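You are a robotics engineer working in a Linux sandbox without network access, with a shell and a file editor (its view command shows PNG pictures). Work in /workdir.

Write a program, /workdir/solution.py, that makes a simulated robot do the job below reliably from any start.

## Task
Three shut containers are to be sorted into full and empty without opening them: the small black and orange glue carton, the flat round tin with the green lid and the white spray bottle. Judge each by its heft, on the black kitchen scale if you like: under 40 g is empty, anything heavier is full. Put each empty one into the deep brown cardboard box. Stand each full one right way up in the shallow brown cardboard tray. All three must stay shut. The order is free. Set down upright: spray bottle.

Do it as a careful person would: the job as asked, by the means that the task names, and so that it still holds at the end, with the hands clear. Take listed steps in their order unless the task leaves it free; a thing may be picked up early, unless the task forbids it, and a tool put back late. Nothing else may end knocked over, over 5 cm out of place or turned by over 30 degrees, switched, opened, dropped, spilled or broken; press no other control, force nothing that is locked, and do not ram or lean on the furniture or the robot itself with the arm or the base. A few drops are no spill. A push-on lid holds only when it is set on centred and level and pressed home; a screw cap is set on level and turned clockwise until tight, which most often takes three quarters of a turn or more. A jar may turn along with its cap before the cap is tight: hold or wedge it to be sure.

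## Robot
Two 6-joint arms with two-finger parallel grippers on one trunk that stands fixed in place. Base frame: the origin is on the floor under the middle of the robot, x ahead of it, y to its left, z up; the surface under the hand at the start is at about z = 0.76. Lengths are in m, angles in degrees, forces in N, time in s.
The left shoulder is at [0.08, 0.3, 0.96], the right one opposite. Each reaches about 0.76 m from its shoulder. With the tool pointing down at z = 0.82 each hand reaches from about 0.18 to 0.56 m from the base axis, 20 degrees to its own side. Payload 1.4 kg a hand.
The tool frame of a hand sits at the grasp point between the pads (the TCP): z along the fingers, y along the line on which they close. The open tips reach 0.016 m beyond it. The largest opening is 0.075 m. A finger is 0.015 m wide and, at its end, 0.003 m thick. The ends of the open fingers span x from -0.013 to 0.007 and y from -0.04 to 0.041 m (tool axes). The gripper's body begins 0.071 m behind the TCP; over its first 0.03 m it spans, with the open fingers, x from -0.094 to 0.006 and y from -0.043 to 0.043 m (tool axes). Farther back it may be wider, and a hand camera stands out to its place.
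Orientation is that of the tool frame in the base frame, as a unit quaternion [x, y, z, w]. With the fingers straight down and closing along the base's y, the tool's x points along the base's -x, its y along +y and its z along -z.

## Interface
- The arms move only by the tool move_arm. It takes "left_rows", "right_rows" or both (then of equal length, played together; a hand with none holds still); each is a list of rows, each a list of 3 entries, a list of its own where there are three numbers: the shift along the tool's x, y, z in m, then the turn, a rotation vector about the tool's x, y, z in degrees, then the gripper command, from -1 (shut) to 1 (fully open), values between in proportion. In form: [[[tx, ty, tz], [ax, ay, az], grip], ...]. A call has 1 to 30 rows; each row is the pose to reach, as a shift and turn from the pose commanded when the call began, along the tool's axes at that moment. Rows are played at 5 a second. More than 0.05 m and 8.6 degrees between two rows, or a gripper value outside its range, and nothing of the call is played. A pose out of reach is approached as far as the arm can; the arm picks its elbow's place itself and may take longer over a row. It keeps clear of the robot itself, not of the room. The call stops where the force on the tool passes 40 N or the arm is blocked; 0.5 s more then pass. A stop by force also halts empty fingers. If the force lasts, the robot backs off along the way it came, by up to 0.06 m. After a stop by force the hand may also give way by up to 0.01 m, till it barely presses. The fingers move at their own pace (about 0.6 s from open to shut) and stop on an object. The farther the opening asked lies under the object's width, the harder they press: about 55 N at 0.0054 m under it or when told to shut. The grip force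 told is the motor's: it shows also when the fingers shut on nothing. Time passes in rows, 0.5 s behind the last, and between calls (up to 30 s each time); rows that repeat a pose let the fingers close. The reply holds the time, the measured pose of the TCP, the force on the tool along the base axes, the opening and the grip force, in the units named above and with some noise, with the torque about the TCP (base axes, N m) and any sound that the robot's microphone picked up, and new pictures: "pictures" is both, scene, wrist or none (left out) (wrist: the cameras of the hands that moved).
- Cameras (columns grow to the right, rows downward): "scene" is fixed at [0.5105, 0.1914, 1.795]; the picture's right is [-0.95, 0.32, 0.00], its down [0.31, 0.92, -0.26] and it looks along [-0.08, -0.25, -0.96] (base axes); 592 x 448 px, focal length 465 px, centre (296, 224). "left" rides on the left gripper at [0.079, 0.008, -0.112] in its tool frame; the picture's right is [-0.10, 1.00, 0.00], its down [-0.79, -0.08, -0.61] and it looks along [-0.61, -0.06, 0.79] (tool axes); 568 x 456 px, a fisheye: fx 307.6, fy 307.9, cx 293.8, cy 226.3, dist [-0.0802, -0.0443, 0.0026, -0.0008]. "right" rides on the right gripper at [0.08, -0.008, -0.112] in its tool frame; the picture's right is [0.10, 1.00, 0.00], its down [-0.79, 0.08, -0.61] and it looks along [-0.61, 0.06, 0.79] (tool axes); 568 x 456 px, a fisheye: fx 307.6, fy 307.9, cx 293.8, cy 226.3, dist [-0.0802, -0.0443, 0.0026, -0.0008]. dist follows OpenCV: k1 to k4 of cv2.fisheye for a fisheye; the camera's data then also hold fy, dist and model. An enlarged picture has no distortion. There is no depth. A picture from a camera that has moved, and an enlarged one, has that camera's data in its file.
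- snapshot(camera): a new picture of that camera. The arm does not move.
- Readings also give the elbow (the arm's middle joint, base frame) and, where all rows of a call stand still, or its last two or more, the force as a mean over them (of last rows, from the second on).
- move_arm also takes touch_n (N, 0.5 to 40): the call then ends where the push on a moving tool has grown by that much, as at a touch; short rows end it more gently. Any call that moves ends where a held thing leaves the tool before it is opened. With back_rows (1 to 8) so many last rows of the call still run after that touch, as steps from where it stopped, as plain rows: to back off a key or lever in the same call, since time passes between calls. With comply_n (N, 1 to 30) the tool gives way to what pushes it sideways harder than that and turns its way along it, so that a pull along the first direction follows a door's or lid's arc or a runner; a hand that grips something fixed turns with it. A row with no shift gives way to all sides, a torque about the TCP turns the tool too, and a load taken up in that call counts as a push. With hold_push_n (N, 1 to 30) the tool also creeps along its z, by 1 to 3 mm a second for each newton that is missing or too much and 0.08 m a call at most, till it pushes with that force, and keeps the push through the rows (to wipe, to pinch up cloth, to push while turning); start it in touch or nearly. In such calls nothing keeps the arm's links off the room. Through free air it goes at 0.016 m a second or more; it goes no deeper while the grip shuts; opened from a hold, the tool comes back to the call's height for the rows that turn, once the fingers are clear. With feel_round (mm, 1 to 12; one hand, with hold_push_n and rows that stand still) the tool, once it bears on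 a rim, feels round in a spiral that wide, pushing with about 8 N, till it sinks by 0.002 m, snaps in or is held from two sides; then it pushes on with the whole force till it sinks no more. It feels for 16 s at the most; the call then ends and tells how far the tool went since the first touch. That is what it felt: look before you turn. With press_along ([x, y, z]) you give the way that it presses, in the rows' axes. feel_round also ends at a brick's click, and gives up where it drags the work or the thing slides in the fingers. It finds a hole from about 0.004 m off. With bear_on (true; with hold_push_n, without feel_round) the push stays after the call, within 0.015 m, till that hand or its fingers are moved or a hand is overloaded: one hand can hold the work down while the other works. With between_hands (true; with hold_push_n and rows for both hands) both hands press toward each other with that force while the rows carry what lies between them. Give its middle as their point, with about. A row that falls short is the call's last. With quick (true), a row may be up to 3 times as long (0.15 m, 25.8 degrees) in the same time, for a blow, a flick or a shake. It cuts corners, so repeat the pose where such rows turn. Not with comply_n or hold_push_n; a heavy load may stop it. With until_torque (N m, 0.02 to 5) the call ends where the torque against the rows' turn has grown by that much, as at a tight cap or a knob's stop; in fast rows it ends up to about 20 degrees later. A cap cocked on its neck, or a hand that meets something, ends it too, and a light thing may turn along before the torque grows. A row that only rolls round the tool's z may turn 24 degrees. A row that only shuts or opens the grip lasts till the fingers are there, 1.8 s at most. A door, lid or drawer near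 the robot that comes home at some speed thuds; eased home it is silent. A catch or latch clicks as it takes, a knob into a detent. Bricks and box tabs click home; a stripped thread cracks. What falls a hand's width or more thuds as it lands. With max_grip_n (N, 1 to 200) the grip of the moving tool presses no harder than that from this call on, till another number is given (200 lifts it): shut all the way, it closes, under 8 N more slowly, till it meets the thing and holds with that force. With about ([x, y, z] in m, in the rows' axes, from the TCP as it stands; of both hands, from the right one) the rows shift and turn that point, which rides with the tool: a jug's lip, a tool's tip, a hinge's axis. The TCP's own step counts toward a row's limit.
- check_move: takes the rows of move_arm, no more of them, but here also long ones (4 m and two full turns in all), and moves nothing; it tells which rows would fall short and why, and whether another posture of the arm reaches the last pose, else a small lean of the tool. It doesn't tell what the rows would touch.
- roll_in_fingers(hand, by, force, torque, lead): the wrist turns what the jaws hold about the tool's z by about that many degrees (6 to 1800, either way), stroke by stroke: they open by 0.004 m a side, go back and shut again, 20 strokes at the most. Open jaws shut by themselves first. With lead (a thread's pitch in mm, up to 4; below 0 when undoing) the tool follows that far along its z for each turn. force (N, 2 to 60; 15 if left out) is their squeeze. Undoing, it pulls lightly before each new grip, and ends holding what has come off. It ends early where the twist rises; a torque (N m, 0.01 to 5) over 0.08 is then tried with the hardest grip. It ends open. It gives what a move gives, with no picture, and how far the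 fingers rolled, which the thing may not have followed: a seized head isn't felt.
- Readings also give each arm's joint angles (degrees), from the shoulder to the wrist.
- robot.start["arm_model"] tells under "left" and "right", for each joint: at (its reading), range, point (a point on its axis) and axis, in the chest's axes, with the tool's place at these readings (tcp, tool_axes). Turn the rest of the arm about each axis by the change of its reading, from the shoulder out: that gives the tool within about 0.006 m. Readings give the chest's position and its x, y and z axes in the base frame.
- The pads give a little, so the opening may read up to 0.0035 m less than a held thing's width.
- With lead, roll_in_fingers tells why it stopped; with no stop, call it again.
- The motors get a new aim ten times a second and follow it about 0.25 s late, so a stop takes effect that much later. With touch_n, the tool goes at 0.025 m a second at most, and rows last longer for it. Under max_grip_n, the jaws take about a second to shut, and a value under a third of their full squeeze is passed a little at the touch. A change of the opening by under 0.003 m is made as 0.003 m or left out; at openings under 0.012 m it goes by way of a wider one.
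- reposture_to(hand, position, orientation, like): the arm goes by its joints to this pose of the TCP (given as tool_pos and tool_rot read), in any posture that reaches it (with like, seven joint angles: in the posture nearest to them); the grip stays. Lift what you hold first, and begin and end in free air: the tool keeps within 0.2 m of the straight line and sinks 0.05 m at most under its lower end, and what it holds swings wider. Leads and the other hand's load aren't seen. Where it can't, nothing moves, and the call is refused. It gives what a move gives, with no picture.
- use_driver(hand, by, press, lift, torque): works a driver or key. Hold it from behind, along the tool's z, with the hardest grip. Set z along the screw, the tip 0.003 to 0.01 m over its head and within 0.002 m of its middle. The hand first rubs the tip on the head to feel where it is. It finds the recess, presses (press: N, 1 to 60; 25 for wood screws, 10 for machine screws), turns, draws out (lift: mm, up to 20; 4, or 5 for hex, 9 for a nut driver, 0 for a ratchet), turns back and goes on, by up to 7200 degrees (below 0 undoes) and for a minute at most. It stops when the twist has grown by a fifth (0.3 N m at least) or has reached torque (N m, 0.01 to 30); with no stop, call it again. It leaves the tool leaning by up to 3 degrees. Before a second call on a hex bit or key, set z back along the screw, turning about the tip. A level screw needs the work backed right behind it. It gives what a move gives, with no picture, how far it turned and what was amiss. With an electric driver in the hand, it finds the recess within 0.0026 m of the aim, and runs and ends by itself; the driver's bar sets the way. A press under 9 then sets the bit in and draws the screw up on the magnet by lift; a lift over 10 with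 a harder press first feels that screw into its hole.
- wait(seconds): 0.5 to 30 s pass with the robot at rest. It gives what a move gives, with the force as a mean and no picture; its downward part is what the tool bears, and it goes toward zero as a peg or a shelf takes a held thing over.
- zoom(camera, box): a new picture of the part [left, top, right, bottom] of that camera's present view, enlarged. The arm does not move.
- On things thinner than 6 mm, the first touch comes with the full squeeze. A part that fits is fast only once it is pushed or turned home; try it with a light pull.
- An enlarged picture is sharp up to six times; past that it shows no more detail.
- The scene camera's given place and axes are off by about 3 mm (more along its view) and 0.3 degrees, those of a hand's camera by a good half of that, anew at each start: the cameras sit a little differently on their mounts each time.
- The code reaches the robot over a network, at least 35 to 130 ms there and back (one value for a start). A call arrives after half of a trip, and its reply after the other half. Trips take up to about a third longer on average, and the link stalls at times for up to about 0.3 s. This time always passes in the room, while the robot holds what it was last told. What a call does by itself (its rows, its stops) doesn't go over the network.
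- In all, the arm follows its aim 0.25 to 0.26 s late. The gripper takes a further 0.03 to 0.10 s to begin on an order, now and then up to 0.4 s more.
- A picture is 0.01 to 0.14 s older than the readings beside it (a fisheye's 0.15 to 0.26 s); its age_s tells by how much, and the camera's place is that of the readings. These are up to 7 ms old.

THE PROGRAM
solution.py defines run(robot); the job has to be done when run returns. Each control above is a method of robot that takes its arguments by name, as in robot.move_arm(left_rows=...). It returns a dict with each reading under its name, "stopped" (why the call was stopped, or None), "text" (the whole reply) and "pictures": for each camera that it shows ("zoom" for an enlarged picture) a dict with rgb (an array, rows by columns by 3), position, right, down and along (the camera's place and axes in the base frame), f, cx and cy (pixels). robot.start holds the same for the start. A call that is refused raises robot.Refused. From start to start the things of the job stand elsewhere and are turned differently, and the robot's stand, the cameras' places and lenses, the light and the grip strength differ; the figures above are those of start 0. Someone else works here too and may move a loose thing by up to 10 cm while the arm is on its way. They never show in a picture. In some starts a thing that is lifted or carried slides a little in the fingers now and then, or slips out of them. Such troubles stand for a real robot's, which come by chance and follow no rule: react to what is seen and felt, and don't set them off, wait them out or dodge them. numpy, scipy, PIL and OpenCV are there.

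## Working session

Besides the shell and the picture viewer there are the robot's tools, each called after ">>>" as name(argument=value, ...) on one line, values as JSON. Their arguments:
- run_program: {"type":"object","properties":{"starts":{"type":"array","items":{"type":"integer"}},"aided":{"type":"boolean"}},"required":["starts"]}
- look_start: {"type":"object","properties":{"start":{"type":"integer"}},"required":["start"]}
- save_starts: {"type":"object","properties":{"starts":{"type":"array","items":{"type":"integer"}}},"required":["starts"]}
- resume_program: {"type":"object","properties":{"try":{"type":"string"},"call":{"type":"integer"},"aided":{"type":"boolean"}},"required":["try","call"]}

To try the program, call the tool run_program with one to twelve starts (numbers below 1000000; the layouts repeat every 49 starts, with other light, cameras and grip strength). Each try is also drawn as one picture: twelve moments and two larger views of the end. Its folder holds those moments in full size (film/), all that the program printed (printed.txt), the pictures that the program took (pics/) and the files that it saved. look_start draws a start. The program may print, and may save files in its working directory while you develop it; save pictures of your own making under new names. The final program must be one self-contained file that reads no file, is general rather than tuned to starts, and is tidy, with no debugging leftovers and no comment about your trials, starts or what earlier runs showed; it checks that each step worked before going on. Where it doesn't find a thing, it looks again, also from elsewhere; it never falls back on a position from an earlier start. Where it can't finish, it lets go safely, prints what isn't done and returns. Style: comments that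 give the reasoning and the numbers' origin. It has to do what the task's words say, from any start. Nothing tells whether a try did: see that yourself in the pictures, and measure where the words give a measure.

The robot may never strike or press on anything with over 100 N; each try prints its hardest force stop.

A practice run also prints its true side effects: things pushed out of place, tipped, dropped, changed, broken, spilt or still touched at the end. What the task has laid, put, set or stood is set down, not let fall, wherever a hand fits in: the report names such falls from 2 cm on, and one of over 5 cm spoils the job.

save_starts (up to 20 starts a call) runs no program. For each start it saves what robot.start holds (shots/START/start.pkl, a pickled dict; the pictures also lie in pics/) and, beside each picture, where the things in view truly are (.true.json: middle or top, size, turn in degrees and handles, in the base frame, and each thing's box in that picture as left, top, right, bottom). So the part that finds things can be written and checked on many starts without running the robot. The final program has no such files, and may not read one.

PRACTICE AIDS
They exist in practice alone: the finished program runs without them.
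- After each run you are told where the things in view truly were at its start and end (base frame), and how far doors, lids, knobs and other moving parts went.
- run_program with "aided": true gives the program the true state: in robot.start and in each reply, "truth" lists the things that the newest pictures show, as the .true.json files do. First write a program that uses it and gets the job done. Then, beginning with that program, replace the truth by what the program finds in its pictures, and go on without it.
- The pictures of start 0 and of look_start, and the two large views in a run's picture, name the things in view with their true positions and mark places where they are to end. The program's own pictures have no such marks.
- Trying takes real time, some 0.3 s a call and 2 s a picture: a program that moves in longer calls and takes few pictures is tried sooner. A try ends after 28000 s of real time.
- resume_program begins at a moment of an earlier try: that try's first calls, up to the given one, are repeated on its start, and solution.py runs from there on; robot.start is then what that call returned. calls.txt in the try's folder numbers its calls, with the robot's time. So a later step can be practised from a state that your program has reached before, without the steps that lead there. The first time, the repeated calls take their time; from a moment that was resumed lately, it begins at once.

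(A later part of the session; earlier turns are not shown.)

```bash
cd /workdir; cat src/40_plan.py
```

```text
# ---------------------------------------------------------------------------------------------
# Planning
# ---------------------------------------------------------------------------------------------

FIXTURES = ("box", "tray", "scale")
CONTAINERS = ("carton", "tin", "bottle")
# The carton is light card and gets little; the full bottle hangs on friction alone and gets all.
GRIP_FORCE = {"carton": 8, "tin": 22, "bottle": 70}
CLUTTER_HEIGHT = 0.08              # other things on the table (card holders, cups) are lower
CARRY_MARGIN = 0.018               # the place of a thing in hand is known to a centimetre or so
SKIM = 0.013                       # a carry this close over the bare table still clears it
# By its height and width an upturned tin topples right way up once it is tipped by 74 degrees.
# Just over the table the hand can lean 45 degrees either way, which leaves little more than that.
TIP_OVER = rad(85)
TRUNK = [Thing(name, [0, 0, 0], 0, Shape([Part(block(*size))])) for name, size in
         (("chest", (-0.08, 0.15, -0.385, 0.385, 0.8, 0.9)), ("mast", (-0.03, 0.09, -0.05, 0.05, 0.9, 1.8)))]
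# How widely to keep off things, in the order in which it is tried: a factor on all margins, and
# extra berths. The bottle tips at under a newton; the box's rim would only flex at a graze.
MARGINS = ((1, {"bottle": 0.01}), (0.5, {"bottle": 0.01}), (0.5, {}), (0.2, {}), (0.2, {"box": -0.005}))


def carried_along(pose, before, after):
    """A pose that keeps its place relative to a thing whose known place has changed."""
    return np.r_[after.world(before.local(pose[:3])), pose[3] + wrap(after.yaw - before.yaw), pose[4]]


class Grasp:
    """A way to take a thing: the pose, the way there, the openings, and how the thing then hangs."""

    def __init__(self, thing, spot, tips, heading, tilt, width, gap, cost, square=True, deeper=0.0):
        """The fingertips reach down to `tips` over the thing's foot, either side of `spot` in it.

        `square`: the pads close on flat sides, which turns the thing into line with them.
        """
        axes = pose_axes(np.array([0, 0, 0, heading, tilt]))
        pad = axes @ [-0.003, 0, 0.009] - deeper * turn(2, heading)[:, 0]
        lowest = (finger_outline(0)[0][:4] @ axes[2]).min()
        tcp = thing.world([*spot, tips]) - [pad[0], pad[1], lowest]
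        self.pose = np.r_[tcp, heading, tilt]
        # Flat things are taken from straight above, a tall one along the fingers but never from below.
        self.back = np.r_[np.maximum(-0.075 * axes[:, 2], [-1, -1, 0]) if tips > 0.1 else 0.06 * UP, 0, 0]
        self.width, self.gap, self.cost, self.square = width, gap, cost, square
        self.release = min(gap, width + (0.035 if tips > 0.1 else 0.012))
        yaw = thing.yaw - heading
        aligned = np.pi * round(yaw / np.pi) if square else yaw
        offset = turn(2, -heading) @ (thing.world([*spot, 0]) - tcp) - turn(2, aligned) @ [*spot, 0]
        self.held = Thing(thing.name, offset, aligned, thing.shape)
        self.taken, self.route, self.slipped = thing, None, False
        self.swing = 0.9 * deeper      # held beyond its axis, a tall thing swings its foot out that far

    def follow(self, thing):
        """Shift the grasp to the thing as it has been seen anew."""
        self.back[:3] = turn(2, thing.yaw - self.taken.yaw) @ self.back[:3]
        self.pose, self.taken = carried_along(self.pose, self.taken, thing), thing

    def closed_at(self, pose):
        """The fingers centre the thing between them, but the rest of a miss stays in the hold."""
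        miss = (pose - self.pose)[:3] @ turn(2, self.pose[3])
        self.held, self.pose = self.held.moved([self.swing - miss[0], 0, -miss[2]]), pose

    def backed_off(self, pose):
        """Where the opened hand goes from this pose to get clear of the thing."""
        return pose + np.r_[turn(2, pose[3] - self.pose[3]) @ self.back[:3], 0, 0]

    def thing_at(self, pose):
        return Thing(self.held.name, pose[:3] + turn(2, pose[3]) @ self.held.place,
                     pose[3] + self.held.yaw, self.held.shape)

    def pose_for(self, places, headings):
        """The poses that put the held thing at these places."""
        return np.c_[places - turn(2, headings) @ self.held.place, headings,
                     np.full(len(headings), self.pose[4])]

    def held_points(self):
        """Points all over the held thing, in the tool frame."""
        return self.held.world(self.held.shape.skin) @ turn(1, np.pi - self.pose[4])


def grasps_for(thing, side):
    """Ways to take a thing, with a cost that prefers a forgiving grasp and an easy posture."""
    bearing = np.arctan2(*(thing.place - arm_base(side))[1::-1])
    around = bearing + rad(np.arange(-100, 101, 10))
    if thing.name == "carton":
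        # High up and across its width: that leaves the hand's wide part above the deep box's rim.
        for flip, tilt, gap in itertools.product((0, np.pi), range(-30, 51, 10), (WIDE_OPEN, 0.052)):
            yield Grasp(thing, (-0.002, 0), 0.009, thing.yaw + flip, rad(tilt), 0.034, gap,
                        abs(tilt) / 50 + (gap < WIDE_OPEN))
    elif thing.name == "tin":
        # The lid is wider than the body, so the pads must come down over its skirt.
        for heading, tilt in itertools.product(around, (10, 18, 25, 31, 38, 45)):
            yield Grasp(thing, (0, 0), 0.003, heading, rad(tilt), 0.066, WIDE_OPEN,
                        abs(heading - bearing) + abs(tilt - 25) / 50, square=False)
    else:
        # By the head's flat sides, over the neck and well behind the trigger: it then hangs plumb.
        for flip, skew, tilt, deeper in itertools.product((0, np.pi), (0, -10, 10, -20, 20, -28, 28),
                                                          (35, 48, 60, 75, 88), (0.008, 0)):
            yield Grasp(thing, (0, 0), 0.234, thing.yaw + flip + rad(skew), rad(tilt), 0.024, WIDE_OPEN,
                        abs(skew) / 12 + abs(tilt - 60) / 50 + 0.3 * (not deeper), deeper=deeper)
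        # Where the arm can't line up with the head, the round collar can be taken from the side.
        # Pointing a little upwards keeps the fingers' sloping backs under the head's tail.
        for heading, tilt, gap in itertools.product(around, (100, 110), (0.075, 0.06, 0.05)):
            yield Grasp(thing, (0, 0), 0.191, heading, rad(tilt), 0.0324, gap, 4 - 10 * gap, square=False)


def strain(joints):
    """A cost for postures near the joints' limits, where corrections would run out of room."""
    spare = np.minimum(joints - JOINT_LOW, JOINT_HIGH - joints).min(axis=(-1, -2))
    return np.maximum(0, 1 - spare / rad(20)) ** 2 * 3


class Planner:
    """Collision-free moves among the known things."""

    def __init__(self, things):
        self.things = things
        self.first_seen = {}
        self.care, self.berths = MARGINS[0]
        self.random = np.random.default_rng(0)
        self.tried = []                # (name, pose) of the grasps begun, ("spot", pose) of blocked set-downs
        self.missed = []               # things, as they were last known before they went missing

    def last_known(self):
        return {thing.name: thing for thing in [*self.missed, *self.things.values()]}

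    def chart(self):
        """Only the ground between the job's things is known to be table, and free of clutter."""
        self.first_seen = self.things | self.first_seen
        things = [*self.first_seen.values(), *self.last_known().values()]
        footprints = [thing.world(thing.shape.corners)[:, :2] for thing in things]
        self.free = ConvexHull(np.vstack([*footprints, (0, 0.7), (0, -0.7), (0.15, 0)])).equations
        if things:      # a box may overhang the table's edge, but its middle can't
            self.resting = np.vstack([thing.place + ring(0.025, 0.025, 0, count=8) for thing in things])[:, :2]
            self.table = ConvexHull(self.resting).equations

    def under(self, place):
        """The fixture that a thing at this place stands in or on, or None."""
        for name in FIXTURES:
            fixture = self.things.get(name)
            if fixture and np.all(abs(fixture.local(place)[:2]) < fixture.shape.corners.max(axis=0)[:2]):
                return fixture
        return None

    def level(self, place):
        fixture = self.under(place)
        return TABLE + (fixture.shape.parts[0].corners[:, 2].max() if fixture else 0)

    def settled(self, thing):
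        """The thing as it would stand on what is under it."""
        return thing.moved((self.level(thing.place) - thing.place[2]) * UP)

    def clearance(self, arm, joints, gap, grasp=None, ground=None, ignore=None):
        """For each row of joints, how far the arm and what it holds keep from everything.

        `ground` is the place at which the hand works: there the fingertips and the held thing
        may come down to the surface.
        """
        balls = hand_balls(gap)
        low = balls[:, 2] > 0
        slack = np.full(len(balls), 0.07)       # the things are sure to have a hand's room about them
        if grasp:
            held = grasp.held_points()
            balls = np.vstack([balls, np.c_[held, np.zeros(len(held))]])
            low, slack = np.r_[low, np.ones(len(held), bool)], np.r_[slack, np.full(len(held), 0.025)]
            ignore = grasp.held.name
        shape = joints.shape[:-1]
        joints = joints.reshape(-1, 6)
        result = np.full(len(joints), -1.0)
        valid = ~np.isnan(joints).any(axis=1)
        tcp, axes, links = arm.truly(joints[valid])
        forearm = links[:, 1:2] + (links[:, 2:3] - links[:, 1:2]) * np.linspace(0.4, 1, 5)[:, None]
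        points = np.concatenate([tcp[:, None] + balls[:, :3] @ np.swapaxes(axes, 1, 2),
                                 forearm, links[:, 3:]], axis=1)
        radius = np.r_[balls[:, 3], np.full(7, 0.045)]
        low, slack = np.r_[low, np.zeros(7, bool)], np.r_[slack, np.full(7, 0.07)]
        support = None if ground is None else self.under(ground)
        room = points[..., 2] - (TABLE if ground is None else self.level(ground) - 0.1 * low)
        room = np.minimum(room, np.maximum(points[..., 2] - TABLE - CLUTTER_HEIGHT,
                                           inside_by(self.free, points) + slack))
        for thing in [*TRUNK, *self.last_known().values()]:      # what is missing may still be there
            if thing.name != ignore:
                berth = np.maximum(self.berths.get(thing.name, 0), -radius)
                room = np.minimum(room, thing.distance(points, bare=thing is support) - berth)
        result[valid] = (room - radius).min(axis=1)
        return result.reshape(shape)

    def route(self, arm, goal):
        """A joint path for the empty hand, with as wide a margin as there is one with."""
        paths = (self.grow_route(arm, goal, 0.025 * care) for care in (1, 0.5, 0.2) if care >= self.care)
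        return next((path for path in paths if path is not None), None)

    def grow_route(self, arm, goal, margin):
        """Free ways grow from both ends towards random postures until they meet."""
        ends = np.array([arm.joints, goal])
        end_room, end_tcp = self.clearance(arm, ends, arm.gap), forward(arm.side, ends)[0]

        def free_part(a, b):
            path = np.linspace(a, b, 2 + int(abs(b - a).max() / rad(2)))
            # Near its ends the path need only be as free as the ends themselves.
            away = norm(forward(arm.side, path)[0][:, None] - end_tcp, axis=2)
            need = np.minimum(margin, (end_room - 0.003 + 0.15 * away).min(axis=1))
            blocked = self.clearance(arm, path, arm.gap) < need
            return (path[:int(0.7 * blocked.argmax())], False) if blocked.any() else (path, True)

        high = np.array([np.r_[q[0], PARKED[1:3], q[3:]] for q in ends])
        aims = [ends.mean(axis=0), (ends + high).mean(axis=0) / 2, high[1], high[0]]
        for k in range(150):
            towards_high = ends[k % 2] + self.random.random() * (high[k % 2] - ends[k % 2])
            aims.append(np.clip(towards_high + self.random.normal(0, 0.25, 6), JOINT_LOW, JOINT_HIGH))
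        trees = [[ends[:1]], [ends[1:]]]
        for aim in aims:
            met = True
            for tree in trees:
                way = min(tree, key=lambda way: norm(way[-1] - aim))
                more, arrived = free_part(way[-1], aim)
                tree.append(np.vstack([way, more]))
                met &= arrived
            if met:
                path = np.vstack([trees[0][-1], trees[1][-1][::-1]])
                for _ in range(12):                   # cut off detours
                    i, j = np.sort(self.random.choice(len(path), 2, replace=False))
                    cut, arrived = free_part(path[i], path[j])
                    path = np.vstack([path[:i], cut, path[j + 1:]]) if arrived else path
                return path
        return None

    def vantage(self, arm, target, distance, headings=(0, 20, -20, 45, -45), margin=0.03):
        """A path to where the hand's camera sees the target from that far, beyond the fingertips."""
        bearing = np.arctan2(*(target - arm_base(arm.side))[1::-1])
        for heading, tilt in itertools.product(headings, (5, 15, 25, 35, 45)):
            pose = np.r_[0, 0, 0, bearing + rad(heading), rad(tilt)]
            # 18 degrees off the tool's axis the camera has the widest free view.
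            seen = LENS + distance * np.array([-np.sin(rad(18)), 0, np.cos(rad(18))])
            pose[:3] = target - pose_axes(pose) @ seen
            joints = arm.joints_for(pose)
            if self.clearance(arm, joints, arm.gap) > margin:
                path = self.route(arm, joints)
                if path is not None:
                    return path
        return None

    def failures(self, name, poses):
        """How often about the same poses have been tried before, evidently in vain."""
        return sum((norm(poses[..., :3] - pose[:3], axis=-1) < 0.02) & (norm(wrap(poses[..., 3:] - pose[3:]), axis=-1) < rad(15))
                   for other, pose in self.tried if other == name)

    def takes(self, arm, thing):
        """The grasps that this arm can make, best first."""
        grasps, result = list(grasps_for(thing, arm.side)), []
        ways = arm.joints_for(np.array([[g.pose + share * g.back for share in np.linspace(0, 1, 5)]
                                        + [raised(g.pose, 0.03)] for g in grasps]))
        for grasp, joints in zip(grasps, ways):
            failures = self.failures(thing.name, grasp.pose)
            # The elbow is straight at 14 degrees; near there its friction reads as a large force.
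            if np.isnan(joints).any() or joints[:, 2].min() < rad(21 + 9 * self.care) or failures >= 3:
                continue
            room = self.clearance(arm, joints, grasp.gap, ground=thing.place, ignore=thing.name).min()
            # The thing itself: with open fingers on the way in, and with nearly shut ones.
            checks = [(grasp.gap, share) for share in np.linspace(0, 0.6, 6)]
            checks += [] if grasp.square else [(grasp.width + 0.006, 0)]
            fits = min((thing.distance((grasp.pose + share * grasp.back)[:3]
                                       + hand_balls(gap)[:, :3] @ pose_axes(grasp.pose).T)
                        - hand_balls(gap)[:, 3]).min() for gap, share in checks)
            if room > 0.007 * self.care and fits > 0.002:
                lens = (grasp.pose + grasp.back / 2)[:3] + pose_axes(grasp.pose) @ LENS
                blind = any(other.hides(grasp.pose[None, :3], lens)[0]
                            for other in self.things.values() if other.name != thing.name)
                grasp.cost += (100 * max(0, 0.02 - room) + 200 * max(0, 0.004 - fits) + strain(joints)
                               + failures + 2 * blind)
                result.append(grasp)
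        return sorted(result, key=lambda grasp: grasp.cost)

    def spots(self, arm, grasp, goal):
        """Poses that set the held thing down at the goal, and how much each is disliked."""
        if goal not in FIXTURES:
            places = np.array([(x, y, TABLE) for x in np.arange(0.25, 0.7, 0.03)
                               for y in np.arange(-0.3, 0.31, 0.03)])
            places = places[(inside_by(self.table, places) > 0.01) & [not self.under(p) for p in places]]
            costs = 8 * norm(places[:, :2] - [0.42, 0], axis=1)       # both arms reach there with ease
            headings = rad(np.arange(0, 360, 20))
        else:
            fixture = self.things[goal]
            xs, ys = {"scale": ((0, 0.015, 0.03), (-0.02, 0, 0.02)), "box": ((-0.03, 0, 0.03), (0,)),
                      "tray": (np.arange(-0.07, 0.071, 0.01), (-0.028, 0, 0.028))}[goal]
            # Where the hand doesn't fit down into the box, it lets go as near to the floor as it can.
            zs = (0,) if goal != "box" else (0, 0.015) if self.care > 0.2 else (0, 0.015, 0.028, 0.04)
            local = np.array(list(itertools.product(xs, ys, zs)))
            places = fixture.world(local) + (self.level(fixture.place) - TABLE) * UP
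            costs = abs(local) @ [5, 10, 400]
            if goal == "tray":      # at one end, to leave room; a tall thing at the far one
                costs -= 25 * abs(local[:, 0])
                costs -= 60 * (grasp.held.shape.height - 0.05) * (norm(places[:, :2], axis=1) - norm(fixture.place[:2]))
            headings = fixture.yaw - grasp.held.yaw + rad(np.arange(0, 360, 15))
        count = len(places)
        places, costs = np.repeat(places, len(headings), axis=0), np.repeat(costs, len(headings))
        poses = grasp.pose_for(places, np.tile(headings, count))
        if goal in FIXTURES:        # wholly within the walls, or on the platform and clear of the display
            foot = grasp.held.shape.corners[grasp.held.shape.corners[:, 2] < 0.03]
            foot = fixture.local(poses[:, None, :3] + grasp.held.world(foot) @ np.swapaxes(turn(2, poses[:, 3]), 1, 2))
            most = fixture.shape.corners.max(axis=0)[:2] - (0.005 if goal == "scale" else 0.008)
            least = [DISPLAY_X + 0.026, -most[1]] if goal == "scale" else -most
            on = np.all((foot[..., :2] > least) & (foot[..., :2] < most), axis=(1, 2))
            poses, costs = poses[on], costs[on]
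        if goal == "upright":       # on its rim, from where it falls 35 mm onwards
            poses[:, :3] -= 0.018 * turn(2, poses[:, 3])[..., 0]
            poses[:, 4] -= TIP_OVER
            poses[:, 2] = TABLE - (grasp.held_points() @ pose_axes(poses)[:, 2].T).min(axis=0)
        return poses, costs

    def carry(self, arm, grasp, start, end):
        """The lowest way from one pose to another: up, across over the table, and down."""
        foot = -grasp.held.place[2]
        margin = CARRY_MARGIN * self.care / 3
        across = unit((end - start)[1::-1] * [-1, 1])
        # What slips should land on the table, whose edge faces the robot.
        edge = min(start[0], end[0], self.resting[:, 0].min()) - 0.005 - 0.2 * (1 - self.care)
        for height in TABLE + foot + np.array([0.056, 0.08, 0.112, 0.14, 0.18]):
            up, over = (np.r_[pose[:2], height, pose[3:]] for pose in (start, end))
            if np.isnan(arm.joints_for(up)).any():      # at full stretch it can only rise by coming nearer
                up[:2] += 0.35 * (height - start[2]) * unit(arm_base(arm.side)[:2] - start[:2])
                rise = arm.joints_for(arm.way_to(start, up)[1:])
                if self.clearance(arm, rise, grasp.width, grasp, grasp.thing_at(start).place).min() < margin:
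                    continue
            if np.isnan(arm.joints_for(np.vstack([arm.way_to(start, up), arm.way_to(over, end)]))).any():
                continue
            # Beside a wall the ends may be tight, but they must be free above what is below them.
            ends = self.clearance(arm, arm.joints_for(np.array([up, over, raised(up, -0.012), raised(over, -0.012)])),
                                  grasp.width, grasp)
            if ends[:2].min() < margin or ends.min() < 0:
                continue
            for aside in (0, 0.04, -0.04, 0.08, -0.08, 0.13, -0.13, 0.19, -0.19):
                way = arm.way_to(up, over)
                way[:, :2] += np.outer(np.sin(np.linspace(0, np.pi, len(way))), aside * across)
                joints = arm.joints_for(way)
                if np.isnan(joints).any() or abs(np.diff(joints, axis=0)).max() > 0.35 or way[:, 0].min() < edge:
                    continue
                need = np.minimum(*(ends[k] - 0.002 + 0.2 * norm((way - way[-k])[:, :2], axis=1) for k in (0, 1)))
                need = np.minimum(CARRY_MARGIN, need)       # a graze on the way could hook a light box
                if all(np.all(self.clearance(arm, joints[rows], grasp.width, grasp) >= need[rows])
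                       for rows in (np.s_[2::5], np.s_[:])):      # a coarse pass first saves time
                    return way
        return None

    def lowered(self, arm, grasp, way):
        """The same way, but at each point only as high as what lies near it calls for."""
        foot = grasp.thing_at(way[0]).place
        drops = np.arange(0, max(foot[2] - TABLE - SKIM, 0.001), 0.003)
        trials = arm.joints_for(raised(way[:, None], -drops))
        room = self.clearance(arm, trials, grasp.width, grasp, ground=np.zeros(3))
        # 6 mm more than the usual margin allow for a thing that has slid in the fingers.
        free = room > np.minimum(CARRY_MARGIN + 0.006, room[:, :1]) - 0.002
        drop = drops[np.cumprod(free, axis=1).sum(axis=1) - 1]
        apart = norm(way[:, None, :2] - way[:, :2], axis=2)
        return raised(way, -(drop + 0.8 * apart).min(axis=1))        # rising in time, at about 40 degrees

    def delivery(self, arm, grasp, start, goal, then=None):
        """Where and by which way to set the held thing down: (cost, pose, way across), or None.

        `then` can turn a spot down by the thing as it would stand there.
        """
        poses, costs = self.spots(arm, grasp, goal)
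        joints = arm.joints_for(np.stack([raised(poses, dz) for dz in (0, 0.02, 0.045)] + [poses + grasp.back], axis=1))
        costs = costs + strain(joints) + 0.3 * abs(joints[:, 0, 5] - arm.joints_for(start, 1)[5])
        costs = costs + 3 * self.failures("spot", poses)
        able = np.argsort(costs)[:min(400, np.isfinite(costs).sum())]       # NaN is sorted last
        if not len(able):
            return None
        poses, joints, costs = poses[able], joints[able], costs[able]
        ground = grasp.thing_at(poses[0]).place
        room = np.minimum(self.clearance(arm, joints[:, :3], grasp.release, grasp, ground).min(axis=1),
                          self.clearance(arm, joints[:, 3], grasp.release, None, ground, grasp.held.name))
        wanted = 0.035 if goal == "table" else 0.02
        costs += 200 * np.maximum(0, wanted - room)
        order = [k for k in np.argsort(costs) if room[k] > 0.005 * self.care]
        for k in order[:2] + order[2:60:6]:
            way = self.carry(arm, grasp, start, poses[k])
            if way is not None and (then is None or then(grasp.thing_at(poses[k]))):
                return costs[k] + 10 * (way[0, 2] - poses[k, 2]), poses[k], way
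        return None

    def transfer(self, arm, thing, goal, then=None, choices=3):
        """The best grasp by which this arm can bring a thing to the goal: (cost, grasp), or None."""
        plans, tried = [], set()
        for grasp in self.takes(arm, thing):
            # Grasps that hold the thing alike can be delivered alike.
            kind = (grasp.pose[4], grasp.width, round(np.cos(grasp.held.yaw), 1) * (thing.shape.period > 0))
            if kind not in tried:
                tried.add(kind)
                delivery = self.delivery(arm, grasp, grasp.pose, goal, then)
                grasp.route = delivery and self.route(arm, arm.joints_for(grasp.pose + grasp.back))
                if grasp.route is not None:
                    plans.append((grasp.cost + delivery[0], grasp))
                if len(plans) == choices:
                    break
        return min(plans, key=lambda plan: plan[0], default=None)

    def onward(self, arm, goal):
        """A test of whether that arm could take a thing on to the goal from where it is set down."""
        answers = {}

        def test(thing):
            key = (*thing.place.round(2), round(thing.yaw, 1) * (thing.shape.period > 0))
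            if key not in answers and sum(not a for a in answers.values()) < 6:    # else it's hopeless
                answers[key] = self.transfer(arm, thing, goal, choices=1) is not None
            return answers.get(key, False)
        return test

    def plan(self, arms, thing, goal):
        """(arm, grasp, goal, then) of the next move: to the goal, or to within the other arm's reach."""
        direct = [(plan, arm) for arm in arms if (plan := self.transfer(arm, thing, goal))]
        if direct:
            (_, grasp), arm = min(direct, key=lambda option: option[0][0])
            return arm, grasp, goal, None
        finisher = min(arms, key=lambda arm: norm(self.things.get(goal, thing).place - arm_base(arm.side)))
        for arm in sorted(arms, key=lambda arm: arm is finisher):
            plan = self.transfer(arm, thing, "table", self.onward(finisher, goal), choices=1)
            if plan:
                return arm, plan[1], "table", self.onward(finisher, goal)
        return None
```

```bash
cd /workdir; cat src/45_lookout.py
```

```text
# ---------------------------------------------------------------------------------------------
# Keeping track of the things
# ---------------------------------------------------------------------------------------------

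WITHIN_REACH = (0.25, 0.88, -0.7, 0.6)      # x and y limits of the table that the arms can work on
MOVED_AT_MOST = 0.12                        # the other worker's 10 cm, and a margin


class Lookout:
    """Keeps the known things, and what is known of the arms' errors, true to the pictures."""

    def __init__(self, robot, arms, planner):
        self.robot, self.arms, self.planner, self.things = robot, arms, planner, planner.things
        self.refuted = []              # things that a hand's camera didn't find where they were taken to be
        self.dropped = set()           # what has ever fallen may lie the wrong way up

    def held(self):
        """Bring the places of held things up to date, and return their names."""
        carried = [arm.grasp.thing_at(arm.pose()) for arm in self.arms if arm.grasp]
        self.things.update((thing.name, thing) for thing in carried)
        return [thing.name for thing in carried]

    def lose(self, name):
        if name in self.things:
            self.planner.missed.append(self.things.pop(name))

    def view(self, camera, box=None):
        """A new picture, or an enlarged part of one, with the robot blocked out."""
        if box:
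            view = View(self.robot.zoom(camera=camera, box=box)["pictures"]["zoom"])
        else:
            view = View(self.robot.snapshot(camera=camera)["pictures"][camera])
        for arm in self.arms:
            if camera == arm.name:      # its place is reckoned from the readings and shares their errors
                tcp, axes, _ = arm.truly(arm.joints)
                view.shift(np.r_[rotation_vector(axes @ arm.axes.T), tcp - arm.tcp], arm.tcp)
            if camera in (arm.name, "scene"):
                for body in arm.bodies(whole=camera == "scene"):
                    view.block_out(body)
        return view

    def close_up(self, camera, view, points):
        pixels, size = view.project(points), np.array(view.rgb.shape[1::-1])
        middle = (pixels.min(axis=0) + pixels.max(axis=0)) / 2
        half = np.minimum(np.maximum(np.ptp(pixels, axis=0) / 2 + 10, 40), size / 2)
        middle = np.clip(middle, half, size - half)
        return self.view(camera, np.r_[middle - half, middle + half].astype(int).tolist())

    def taken(self, thing, unsure):
        """Whether a known thing of the same kind stands there already."""
        return any(other.overlaps(thing) for name, other in self.things.items()
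                   if name not in unsure and name != thing.name and (name in FIXTURES) == (thing.name in FIXTURES))

    def area(self, name):
        """Where to search. Past an arm that carries something, a far-off likeness is not trusted."""
        last = self.planner.last_known().get(name)
        if last is None or not (name in self.things or self.held()):
            return WITHIN_REACH
        return np.repeat(last.place[:2], 2) + MOVED_AT_MOST * np.array([-1, 1, -1, 1])

    def sightings(self, camera, view, name, unsure):
        """Places where the view shows this thing, as (how well, thing), each checked close up."""
        others, found = list(self.things.values()), []
        shapes = [SHAPES[name], UPTURNED_TIN] if name == "tin" and name in self.dropped else [SHAPES[name]]
        to_beat = max(0.5, support(view, self.things[name], others)[0] if name in self.things else 0)
        for score, thing in [pair for shape in shapes for pair in candidates(view, name, shape, self.area(name))]:
            if name in CONTAINERS:      # on the scale or in a box it is a little nearer the camera
                sight = thing.place + thing.shape.plan[0, 0, 2] * UP - view.eye
                thing = thing.moved(sight / sight[2] * (self.planner.level(thing.place) - TABLE))
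            if name == "scale":
                thing = right_way_round(view, thing, others)
            # A cell of the search grid is one pixel of the scene camera, and three of a hand's.
            thing = fit(view, [thing], [0.01], others, (3, 2, 2) if camera == "scene" else (8, 5, 3, 2))[0][0]
            borne, share = support(view, thing, others)
            again = any(other.shape is thing.shape and norm(thing.place - other.place) < 0.01 for _, other in found)
            # Where it has been refuted twice, the scene camera is fooled by something else.
            fooled = camera == "scene" and 2 <= sum(old.name == name and norm(old.place - thing.place) < 0.02
                                                    for old in self.refuted)
            if (score > 0.45 and borne > to_beat and share > 0.25 and tints_fit(view, thing, others)
                    and not (again or fooled or self.taken(thing, unsure))):
                if camera == "scene":
                    close = self.close_up(camera, view, thing.world(thing.shape.corners))
                    thing = fit(close, [thing], [0.005], others, (12, 8, 5, 3))[0][0]
                    borne = (borne + support(close, thing, others)[0]) / 2
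                if borne > (0.6 if camera == "scene" else 0.7):       # close by, clutter is rich in edges
                    found.append((borne + score, thing))
        return found

    def search(self, camera, view, names):
        """Look for these things, and put them on the list where they are found."""
        unsure = set(names)
        # Box and tray look alike from above, so they compete for the same sightings.
        for rivals in (("box", "tray"), ("scale",), ("bottle",), ("carton",), ("tin",)):
            found = [pair for name in rivals if name in names for pair in self.sightings(camera, view, name, unsure)]
            for _, thing in sorted(found, key=lambda pair: -pair[0]):
                if thing.name in unsure and not self.taken(thing, unsure):
                    self.things[thing.name] = thing
                    unsure.remove(thing.name)
        self.planner.chart()

    def survey(self):
        """Check all things with the scene camera, and search for those that aren't where they were."""
        view, held = self.view("scene"), self.held()
        others = list(self.things.values())
        doubted = [name for name in SHAPES if name not in self.things]
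        for thing in others:
            # Hand and scene camera may disagree by a few millimetres without anything having moved.
            seen = fit(view, [thing], [0.004], others, (3, 2, 2))[0][0]
            borne, share = support(view, seen, others)
            if thing.name not in held and share > 0.25:
                if borne < 0.75 or norm(seen.place - thing.place) > 0.004:
                    doubted.append(thing.name)
                if borne < 0.4 and share > 0.4:
                    self.lose(thing.name)
        self.search("scene", view, doubted)

    def look(self, arm, target=None):
        """Correct the arm's readings, and the target's place, by a picture of the hand's camera."""
        effect, before = arm.expect()
        view, pivot, held = self.view(arm.name), arm.truly(arm.joints)[0], self.held()
        others = list(self.things.values())
        in_sight = {thing.name: visible_edges(view, thing, others)[1] for thing in others if thing.name not in held}
        things = [thing for thing in others if in_sight.get(thing.name, 0) > 0.1]
        if in_sight.get(target, 0) < 0.2:       # behind a wall or the fingers it can't be checked
            target = None
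        match = register(view, things, target, others, pivot, before)
        believable = match.score > 0.05 and match.change @ np.linalg.solve(before, match.change) < 40
        if believable:
            arm.learn(effect, before, match.change, match.after)
        seen = [thing for thing, borne in zip(match.things, match.borne) if thing.name == target and borne > 0.5]
        if target and not (believable and seen):
            self.refuted.append(self.things[target])
            self.lose(target)
            raise Trouble(f"the {target} isn't where it was")
        self.things.update((thing.name, thing) for thing in seen)
        if target == "tin" and target in self.dropped:
            self.check_lid(match.view)
        return match.view

    def check_lid(self, view):
        """Make sure which way up the tin lies, and raise Trouble if that is not as it was thought."""
        tin = self.things["tin"]
        colour = tint(view, tin, TIN_TOP, list(self.things.values()))
        # Warm light and the mirrored table raise both colour ratios alike, so their difference
        # tells the green lid (under -0.3) from the bare base (over -0.12).
        shape = tin.shape if colour is None else UPTURNED_TIN if colour[1] - colour[2] > -0.22 else SHAPES["tin"]
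        if shape is not tin.shape:
            self.things["tin"] = Thing("tin", tin.place, tin.yaw, shape)
            raise Trouble("the tin lies the other way up")

    def read_scale(self, arm):
        """Grams on the display if two enlarged pictures agree on them, else None."""
        view, scale = self.look(arm, "scale"), self.things["scale"]
        frame = scale.world(oblong(DISPLAY_X - 0.02, DISPLAY_X + 0.02, -0.04, 0.04, 0.018))
        readings = []
        for _ in range(2):
            close = self.close_up(arm.name, view, frame)
            readings.append(read_display(close, fit(close, [scale], [0.003], [], (16, 10, 6, 4))[0][0]))
        return readings[0] if readings[0] == readings[1] else None
```

```bash
cd /workdir; cat src/50_job.py
```

```text
# ---------------------------------------------------------------------------------------------
# The job
# ---------------------------------------------------------------------------------------------

# Metres a row (at 5 rows a second). The soft arm swings wide of a fast path by centimetres.
FAST, CARRYING, SLOW = 0.04, 0.02, 0.008
SURELY_HEAVY = 2.5                 # N: well over both 40 g and what the joints' friction can feign
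PAYLOAD = 13.7                     # N, from the robot's description
MOST_STEPS = 45                    # ample for weighing and passing on all three, and for mishaps


class Job:
    def __init__(self, robot):
        self.robot, self.ready = robot, False
        self.arms = [Arm(robot, name) for name in SIDES]
        self.things = {}
        self.planner = Planner(self.things)
        self.lookout = Lookout(robot, self.arms, self.planner)
        self.goals = {}                # "box" or "tray" for each container that has been judged
        # Only the bottle is large enough to be felt, so only it is first taken towards the tray.
        self.too_light_to_feel = {"carton", "tin"}
        self.weighed_as_it_lies = set()
        self.fallen = set()            # wherever these have landed, they have yet to be set down

    # -- What is to be done ---------------------------------------------------------------------

    def stands_in(self, name):
        fixture = name in self.things and self.planner.under(self.things[name].place)
        return fixture.name if fixture else None

    def undone(self):
        return [name for name in CONTAINERS
                if name in self.fallen or name not in self.goals or self.stands_in(name) != self.next_goal(name)]

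    def next_goal(self, name):
        if name in self.things and self.things[name].shape is UPTURNED_TIN:
            return "upright"
        return self.goals.get(name, "scale" if name in self.too_light_to_feel else "tray")

    def nearest_arm(self, place):
        return min(self.arms, key=lambda arm: norm(place - arm_base(arm.side)))

    # -- Moving the empty hand ------------------------------------------------------------------

    def travel(self, arm, path):
        """Follow a route, the slower the nearer it comes to anything."""
        room = self.planner.clearance(arm, path, arm.gap)
        arm.follow(path, np.clip(0.5 * minimum_filter1d(room, 9), 0.012, FAST))

    def let_go(self, arm):
        """Open the fingers and back off."""
        if arm.grasp:
            grasp, name, arm.grasp = arm.grasp, arm.grasp.held.name, None
            self.things[name] = self.planner.settled(grasp.thing_at(arm.pose()))
            self.weighed_as_it_lies.discard(name)
            if grasp.slipped:
                self.fallen.add(name)
                self.lookout.dropped.add(name)
                self.lookout.lose(name)
            arm.open(grasp.release)
            arm.way_out = grasp.backed_off(arm.pose())
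        if arm.way_out is not None:
            way_out, arm.way_out = arm.way_out, None
            arm.go(way_out, SLOW)

    def withdraw(self, arm):
        """Park out of the scene camera's way."""
        self.let_go(arm)
        if norm(arm.joints - PARKED) > rad(5):
            self.planner.care, self.planner.berths = 0.2, MARGINS[0][1]
            path = self.planner.route(arm, PARKED)
            if path is None:
                arm.go(raised(arm.pose(), 0.03), SLOW)
                raise Trouble(f"the {arm.name} arm finds no way out")
            self.travel(arm, path)
            arm.grip = 1.0
            arm.anchor(PARKED)
        if arm.gap < WIDE_OPEN - 0.002:
            arm.open(WIDE_OPEN)

    def visit(self, arm, place, distance, headings=(0, 20, -20, 45, -45)):
        """Bring the hand's camera to where it sees this place; False if there is no way."""
        self.planner.care, self.planner.berths = MARGINS[0]
        path = self.planner.vantage(arm, np.array(place), distance, headings)
        if path is not None:
            self.travel(arm, path)
        return path is not None

    def get_ready(self):
        """Clear the scene camera's view, find the things, and let each arm learn its errors."""
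        for arm in self.arms:
            # Up first, since the hands may start just over a box and nothing has been seen yet.
            arm.anchor(arm.joints)
            if arm.tcp[2] < TABLE + 0.2:
                arm.go(arm.pose() + [-0.03, 0, 0.07, 0, 0], CARRYING)
            arm.follow(np.linspace(arm.joints, PARKED, 20), FAST)
            arm.anchor(PARKED)
        self.lookout.survey()
        for arm in self.arms:
            # Far first, where much is in view; then nearer and turned, to tell the errors apart.
            for place, distance, headings in (((0.48, 0.15 * arm.side), 0.36, (0, 20, -20)),
                                              ((0.48, 0.3 * arm.side), 0.3, (30, 45, -30, 0)),
                                              ((0.52, 0.05 * arm.side), 0.3, (-30, -45, 30, 0))):
                if self.visit(arm, (*place, TABLE), distance, headings):
                    self.lookout.look(arm)
            self.withdraw(arm)
        self.ready = True

    def look_around(self):
        """Search with the hands' cameras for what the scene camera doesn't show."""
        likely = [thing for thing in self.planner.missed[::-1] if thing.name not in self.things]
        likely += [self.things[name] for name in ("box",) if name in self.things]      # it hides the most
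        places = [thing.place for thing in likely]
        places += [np.array([x, y, TABLE]) for x in (0.5, 0.65, 0.35) for y in (-0.5, -0.25, 0, 0.25, 0.45)]
        for k, place in enumerate(places):
            missing, arm = [name for name in SHAPES if name not in self.things], self.nearest_arm(place)
            if missing and all(norm(place - earlier) > 0.05 for earlier in places[:k]):
                self.withdraw(next(other for other in self.arms if other is not arm))
                if self.visit(arm, place, 0.34):
                    self.lookout.search(arm.name, self.lookout.look(arm), missing)
        for arm in self.arms:
            self.withdraw(arm)

    def weigh(self, name):
        """Judge what lies on the scale; from other sides too if glare or a shadow spoils the display."""
        self.weighed_as_it_lies.add(name)       # if this fails, it is set down anew before the next try
        display = self.things["scale"].world([DISPLAY_X + 0.02, 0, 0.018])
        arm = self.nearest_arm(display)
        for distance, headings in ((0.25, (0, 15, -15)), (0.23, (35, 50, 25)), (0.23, (-35, -50, -25)), (0.32, (0, 20))):
            if self.visit(arm, display, distance, headings):
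                grams = self.lookout.read_scale(arm)
                self.lookout.look(arm, name)
                if grams and self.stands_in(name) == "scale":
                    self.goals[name] = "box" if grams < EMPTY_BELOW else "tray"
                    print(f"The {name} weighs {grams} g.")
                    return
        self.lookout.lose(name)
        raise Trouble(f"the scale shows no weight for the {name}")

    # -- Taking and setting down ----------------------------------------------------------------

    def take(self, arm, grasp):
        name, planned = grasp.taken.name, grasp.taken
        self.planner.tried.append((name, grasp.pose))
        self.travel(arm, grasp.route)
        if grasp.gap < WIDE_OPEN:
            arm.open(grasp.gap)
        # Look from the end of the route and once more half way in, just short of the thing.
        for share in (0.5, 0):
            self.lookout.look(arm, name)
            grasp.follow(self.things[name])
            if norm(grasp.taken.place - planned.place) > 0.02:
                raise Trouble(f"the {name} has been moved")
            arm.way_out = grasp.pose + grasp.back
            arm.go(grasp.pose + (share + 0.5) * grasp.back, SLOW, within=0.003, tries=2 - 2 * bool(share))
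            miss = arm.go(grasp.pose + share * grasp.back, SLOW, within=0.003, tries=2 - bool(share))
        if norm(miss) > 0.008:
            raise Trouble(f"the hand can't get round the {name}")
        arm.shut(GRIP_FORCE[name])
        # The pads give by up to 3.5 mm, and a thing that sits askew keeps them a little wider.
        if abs(arm.gap - grasp.width) > 0.007:
            arm.open(grasp.gap)
            raise Trouble(f"the fingers haven't closed on the {name}")
        grasp.closed_at(arm.pose())
        arm.grasp, arm.way_out = grasp, None

    def lift(self, arm):
        """Take up the weight by degrees, so that the arm neither sags nor drags the thing, and heft it."""
        start, name = arm.grasp.pose, arm.grasp.held.name
        miss = arm.go(raised(start, 0.012), SLOW)
        while miss[2] < -0.007:
            if arm.load > PAYLOAD:
                arm.relax()
                self.let_go(arm)
                raise Trouble(f"the {name} doesn't come up")
            arm.bear(arm.load + 1)
            arm.creep(arm.joints_for(raised(start, 0.008)))
            miss = arm.pose()[:3] - raised(start, 0.012)[:3]
        weight = arm.heft()
        arm.bear(weight if weight > SURELY_HEAVY else 0.0)
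        if weight <= SURELY_HEAVY:
            self.too_light_to_feel.add(name)
        elif name not in self.goals:
            self.goals[name] = "tray"
            print(f"The {name} weighs about {weight / 0.00981:.0f} g.")

    def plan_delivery(self, arm, goals):
        """(goal, pose, way) for the first of these (goal, test of the spot) that can be reached."""
        here, grasp = arm.pose(), arm.grasp
        for goal, then in [*goals, ("table", None)]:
            for self.planner.care, self.planner.berths in MARGINS:
                if goal in self.things or goal not in FIXTURES:
                    delivery = self.planner.delivery(arm, grasp, here, goal, then)
                    if delivery:
                        return goal, *delivery[1:]
        # With no other place for it, it goes back the way it came.
        return "table", grasp.pose, arm.way_to(here, np.r_[grasp.pose[:2], here[2], grasp.pose[3:]])

    def bring(self, arm, goals):
        """Carry the held thing to over its place, making sure that this is still as it was."""
        name = arm.grasp.held.name
        for _ in range(4):
            goal, pose, way = self.plan_delivery(arm, goals)
            if arm.load:        # what is tall and heavy topples from a small fall
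                way = self.planner.lowered(arm, arm.grasp, way)
            arm.follow(arm.joints_for(np.vstack([arm.way_to(arm.pose(), way[0])[1:], way[1:]])), CARRYING)
            before = dict(self.things)
            self.lookout.survey()
            if goal in self.things and name != "bottle":      # the bottle fills the hand camera's view
                self.lookout.look(arm, goal)
            moved = [other for other, thing in before.items() if other != name and (
                other not in self.things or norm(self.things[other].place - thing.place) > 0.008)]
            if not moved:
                return carried_along(pose, before[goal], self.things[goal]) if goal in FIXTURES else pose
        raise Trouble("the things keep moving")

    def lower(self, arm, pose):
        """Let the held thing down until it stands, and return by how much that is too high."""
        if not arm.load:
            # Aim a little under the surface: the soft arm then rests the thing on it with about 1 N.
            return arm.go(raised(pose, -0.005), 0.005)[2] - 0.005
        # A heavy thing is felt to stand once 1.5 N of its weight have left the hand.
        weight, top = arm.heft(), arm.pose()[2] - pose[2]
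        for height in np.arange(top - 0.005, -0.045, -0.005):
            arm.creep(arm.joints_for(raised(pose, height)), learning=0)
            if arm.heft() < weight - 1.5:
                break
        return arm.pose()[2] - pose[2]

    def set_down(self, arm, pose):
        name = arm.grasp.held.name
        arm.go(np.r_[pose[:2], arm.pose()[2], pose[3:]], SLOW, within=0.003, tries=2)
        arm.go(raised(pose, 0.02 if arm.load else 0.012), SLOW, within=0.004, tries=1)
        if self.lower(arm, pose) > 0.018:
            self.planner.tried.append(("spot", pose))
            arm.go(raised(pose, 0.06), SLOW)
            raise Trouble(f"the {name} has met something on its way down")
        arm.relax()
        tipped = arm.grasp.pose[4] - pose[4] > TIP_OVER / 2
        self.let_go(arm)
        # It counts as set down only once it has been seen standing where it was put.
        self.fallen.add(name)
        if tipped:
            self.lookout.lose(name)
        else:
            self.lookout.look(arm, name)
            self.fallen.discard(name)

    def move_next(self):
        """Move one container on: what lies on the scale first, the bottle that could tip last."""
        on_scale = [name for name in CONTAINERS if self.stands_in(name) == "scale"]
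        names = sorted(self.undone(), key=lambda name: name not in on_scale)
        for (self.planner.care, self.planner.berths), name in itertools.product(MARGINS, names):
            goal = self.next_goal(name)
            occupied = goal == "scale" and any(other != name for other in on_scale)
            if name in self.things and (goal in self.things or goal not in FIXTURES) and not occupied:
                plan = self.planner.plan(self.arms, self.things[name], goal)
                if plan:
                    arm, grasp, first_goal, then = plan
                    self.take(arm, grasp)
                    self.lift(arm)
                    goals = [(first_goal, then)] if self.next_goal(name) == goal else [(self.next_goal(name), None)]
                    self.set_down(arm, self.bring(arm, goals))
                    return True
        return False

    def step(self):
        """One step from a fresh look. False when nothing more is to be done, or can be."""
        if not self.ready:
            self.get_ready()
        for arm in self.arms:
            if arm.holds():
                self.set_down(arm, self.bring(arm, [(self.next_goal(arm.grasp.held.name), None)]))
            self.let_go(arm)
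        for name in CONTAINERS:
            if self.stands_in(name) == "scale" and name not in {*self.goals, *self.weighed_as_it_lies}:
                self.weigh(name)
        for arm in self.arms:
            self.withdraw(arm)
        self.lookout.survey()
        if len(self.things) < len(SHAPES):
            self.look_around()
        return self.move_next()

    def give_up(self, arm):
        """Put back what the hand still holds, and get it clear."""
        if arm.holds():
            self.set_down(arm, self.bring(arm, []))
        self.withdraw(arm)

    def attempt(self, action, *arguments):
        """What the action returns, or True (there is more to do) if it runs into trouble."""
        try:
            return action(*arguments)
        except (Trouble, self.robot.Refused) as trouble:
            print(f"Trying again: {trouble}.")
            return True

    def work(self):
        for _ in range(MOST_STEPS):
            if not self.attempt(self.step):
                break
        for arm in self.arms:
            for _ in range(3):
                if not self.attempt(self.give_up, arm):
                    break
        undone = self.undone()
        print(f"Not done: the {', the '.join(undone)}." if undone else "All three are sorted.")


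def run(robot):
    Job(robot).work()
```

```bash
cd /workdir; awk 'length>110{print FILENAME":"FNR": "length}' src/*.py | wc -l; awk 'length>118{print FILENAME":"FNR": "length": "$0}' src/*.py; cat dev/ed.py; cat dev/debug.py | head -120; python3 -m pyflakes dev/sol.py 2>&1 | head
```

```text
28
src/10_shapes.py:132: 121:     tints = [(oblong(-0.035, 0.03, -0.006, 0.013, 0.026), ORANGE), (oblong(0.037, 0.057, -0.014, 0.014, 0.026), NOT_RED)]
src/10_shapes.py:174: 122:     tints = [(oblong(-0.036, 0.024, -0.006, 0.006, 0.27), WHITE), (oblong(-0.054, -0.048, -0.004, 0.004, 0.267), NOT_RED)]
src/20_vision.py:238: 120:                 for spin in grid[norm(grid, axis=1) < 2.5 * doubt] @ view.axes[:, :2].T), key=lambda match: match.score)
src/40_plan.py:243: 129:         return sum((norm(poses[..., :3] - pose[:3], axis=-1) < 0.02) & (norm(wrap(poses[..., 3:] - pose[3:]), axis=-1) < rad(15))
src/40_plan.py:291: 120:                 costs -= 60 * (grasp.held.shape.height - 0.05) * (norm(places[:, :2], axis=1) - norm(fixture.place[:2]))
src/40_plan.py:298: 119:             foot = fixture.local(poses[:, None, :3] + grasp.held.world(foot) @ np.swapaxes(turn(2, poses[:, 3]), 1, 2))
src/40_plan.py:361: 120:         joints = arm.joints_for(np.stack([raised(poses, dz) for dz in (0, 0.02, 0.045)] + [poses + grasp.back], axis=1))
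src/50_job.py:129: 121:         for distance, headings in ((0.25, (0, 15, -15)), (0.23, (35, 50, 25)), (0.23, (-35, -50, -25)), (0.32, (0, 20))):
def sub(f,a,b,n=1):
    f='/workdir/src/'+f if '/' not in f else f
    s=open(f).read(); assert s.count(a)>=1,(f,a); open(f,'w').write(s.replace(a,b) if n==0 else s.replace(a,b,n))
def between(f,a,b,new):
    f='/workdir/src/'+f if '/' not in f else f
    s=open(f).read(); i=s.index(a); j=s.index(b,i) if b else len(s); open(f,'w').write(s[:i]+new+s[j:])
H,S,V,D,A,P,L,J='00_head.py 10_shapes.py 20_vision.py 25_display.py 30_arm.py 40_plan.py 45_lookout.py 50_job.py'.split()


# ===== development wrapper =====
import time as _time, pickle as _pickle, traceback as _tb
np.set_printoptions(precision=1, suppress=True, linewidth=220)
_LOG = open('log.txt', 'w'); _S = {'t': 0, 'n': 0, 'truth': {}, 'pic': 0, 'cpu': _time.process_time()}
_print = print
def log(*a): _print(f"[{_S['n']:3d} {_S['t']:5.1f} c{_time.process_time()-_S['cpu']:3.0f}]", *a, file=_LOG, flush=True)
def print(*a): log('PRINT', *a)
_NAMES = {'box': 'packing box', 'tray': 'box lid', 'scale': 'kitchen scale', 'bottle': 'spray bottle', 'carton': 'glue box', 'tin': 'tin lid'}
def _true(n):
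    t = _S['truth'].get(_NAMES[n])
    if not t: return None
    yaw = rad(t['yaw']); p = np.array([*t['centre'][:2], t['foot_top_z'][0]])
    if n == 'carton': p = p + turn(2, yaw) @ [.007, 0, 0]
    if n == 'bottle': p = p + turn(2, yaw) @ [.003, 0, 0]
    if n == 'scale': yaw += np.pi / 2
    if n == 'tin': p[2] -= .009; yaw = 0
    return Thing(n, p, yaw)
def _desc(t):
    s = f"{t.name}{t.place*1000}@{np.degrees(wrap(t.yaw)):.0f}"; T = _true(t.name)
    if T is not None:
        per = t.shape.period or 1e9
        s += f" err{(t.place-T.place)*1000}@{np.degrees(wrap((t.yaw-T.yaw)*2*np.pi/per)*per/2/np.pi)*(per<9):.0f}"
    return s
class _Robot:
    def __init__(s, r):
        s.r = r; s.start = r.start; s.Refused = r.Refused
        for t in r.start.get('truth') or []: _S['truth'][t['name']] = t
    def __getattr__(s, k):
        f = getattr(s.r, k)
        def g(**kw):
            rep = f(**kw); _S['n'] += 1; _S['t'] = rep.get('time_s', _S['t'])
            if k == 'snapshot':
                for t in rep.get('truth') or []: _S['truth'][t['name']] = t
            if rep.get('stopped'): log('STOPPED', rep['stopped'])
            for line in rep['text'].split('\n'):
                if 'sound' in line.lower() or 'heard' in line.lower(): log('SOUND', line)
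            return rep
        return g
def _wrap(cls, name, after=None, before=None):
    f = getattr(cls, name)
    def g(*a, **k):
        if before: before(*a, **k)
        r = f(*a, **k)
        if after: after(r, *a, **k)
        return r
    setattr(cls, name, g)
def _P(p): return np.r_[p[:3] * 1000, np.degrees(wrap(p[3:]))]
def _draw(view, things, tag):
    im = cv2.resize(np.ascontiguousarray(view.rgb[..., ::-1]), None, fx=1.5, fy=1.5, interpolation=cv2.INTER_CUBIC)
    m = cv2.resize(view.usable, im.shape[1::-1]) < .5; im[m] = im[m] * 0.6 + np.array([60, 0, 0])
    for t in things:
        for u in view.project(visible_edges(view, t, things)[0][:, 0]): cv2.circle(im, (int(u[0] * 1.5), int(u[1] * 1.5)), 1, (255, 0, 255), -1)
    cv2.imwrite(f"o{_S['n']:03d}_{tag}.jpg", im)
def _after_view(v, s, camera, box=None):
    if not box: _S['view'] = v
_wrap(Lookout, 'view', _after_view)
def _after_survey(r, s):
    v = _S['view']; O = list(s.things.values()); _draw(v, O, 'scene')
    log('survey', ' '.join('%s:%.2f/%.2f' % (t.name, *support(v, t, O)) for t in O))
    for t in O:
        if _S.get('last' + t.name) is not t: log('     ', _desc(t)); _S['last' + t.name] = t
_wrap(Lookout, 'survey', _after_survey)
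_wrap(Lookout, 'sightings', lambda r, s, cam, v, n, *a: log('   sightings', cam, n, [(round(float(b), 2), (t.place[:2] * 1000).round().tolist()) for b, t in r]))
_wrap(Lookout, 'lose', None, lambda s, n: log('LOSE', n))
_look = Lookout.look
def _look2(s, arm, target=None):
    p0 = arm.pose(); t0 = s.things.get(target); O0 = list(s.things.values())
    try: v = _look(s, arm, target)
    except Trouble: _draw(_S['view'], O0, 'fail' + arm.name); raise
    O = list(s.things.values()); _draw(v, O, arm.name)
    log('look', arm.name, target, 'dpose', _P(arm.pose() - p0), 'dthing', t0 and (s.things[target].place - t0.place)[:2] * 1000,
        ' '.join('%s:%.2f/%.2f' % (t.name, *u) for t in O if (u := support(v, t, O))[1] > .1), _desc(s.things[target]) if target else '')
    return v
Lookout.look = _look2
_wrap(Lookout, 'read_scale', lambda r, *a: log('read', r))
_wrap(Arm, 'go', lambda r, s, pose, *a, **k: log('   go', s.name, _P(pose), 'miss', _P(s.pose() - pose), 'load %.1f heft %.1f gap %.1f' % (s.load, s.heft(), s.gap * 1000)))
def _creep(r, s, q, learning=.5):
    t = s.grasp.thing_at(s.pose()); p, a, _ = forward(s.side, q)
    log('      creep', (t.place - [0, 0, TABLE]) * 1000, 'miss', (s.tcp - p) * 1000, np.degrees(s.joints - q)[1:4], 'load %.1f heft %.1f gap %.1f' % (s.load, s.heft(), s.gap * 1000))
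_wrap(Arm, 'creep', _creep)
_wrap(Job, 'lower', lambda r, *a: log('LOWERED %.1f' % (r * 1000)))
_wrap(Arm, 'shut', lambda r, s, f: log('   shut gap %.1f' % (s.gap * 1000), _P(s.pose())))
_wrap(Job, 'take', None, lambda s, arm, g: log('TAKE', arm.name, g.taken.name, _P(g.pose), 'gap', g.gap, 'cost %.1f' % g.cost, 'care', s.planner.care, "".join(s.planner.berths) or "-", 'skew %.0f' % np.degrees(wrap(g.pose[3] - g.taken.yaw))))
_wrap(Job, 'plan_delivery', lambda r, s, arm, goals: log('DELIVER', r[0], _P(r[1]), 'height %.0f' % (1000 * (r[2][0, 2] - r[1][2])), 'care', s.planner.care, "".join(s.planner.berths) or "-"))
_wrap(Job, 'set_down', None, lambda s, arm, pose: log('SETDOWN', _P(pose), 'at', _P(arm.pose())))
_wrap(Job, 'look_around', None, lambda s: log('LOOKAROUND', [n for n in SHAPES if n not in s.things]))
def _dump(s):
    _pickle.dump(({n: (t.place, t.yaw) for n, t in s.things.items()}, [a.errors for a in s.arms], None, s.planner.resting,
                  {n: [s.next_goal(n)] * (n in s.undone()) for n in CONTAINERS}), open(f"s{_S['n']:03d}.pkl", 'wb'))
_wrap(Job, 'move_next', None, _dump)
_register = register
def register(view, things, target, others, pivot, before):
    ok, jpg = cv2.imencode('.png', view.rgb)
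    T = lambda t: (t.name, t.place, t.yaw, t.shape is not SHAPES[t.name])
    _pickle.dump(dict(png=jpg, eye=view.eye, axes=view.axes, focal=view.focal, centre=view.centre, dist=view.fisheye, usable=np.packbits(view.usable > .5),
                      things=[t.name for t in things], others=[T(t) for t in others], pivot=pivot, before=before, target=target,
                      truth={n: T(t) for n in SHAPES if (t := _true(n)) is not None}), open(f"L{_S['n']:03d}.pkl", 'wb'))
    return _register(view, things, target, others, pivot, before)
_run = run
def run(robot):
    try: _run(_Robot(robot))
    except Exception: log(_tb.format_exc()); _print('CRASH', _tb.format_exc()[-300:])
    log('END'); _print('calls', _S['n'], 'time', _S['t'], 'cpu %.0f' % (_time.process_time() - _S['cpu']))
python3.13: No module named pyflakes
```

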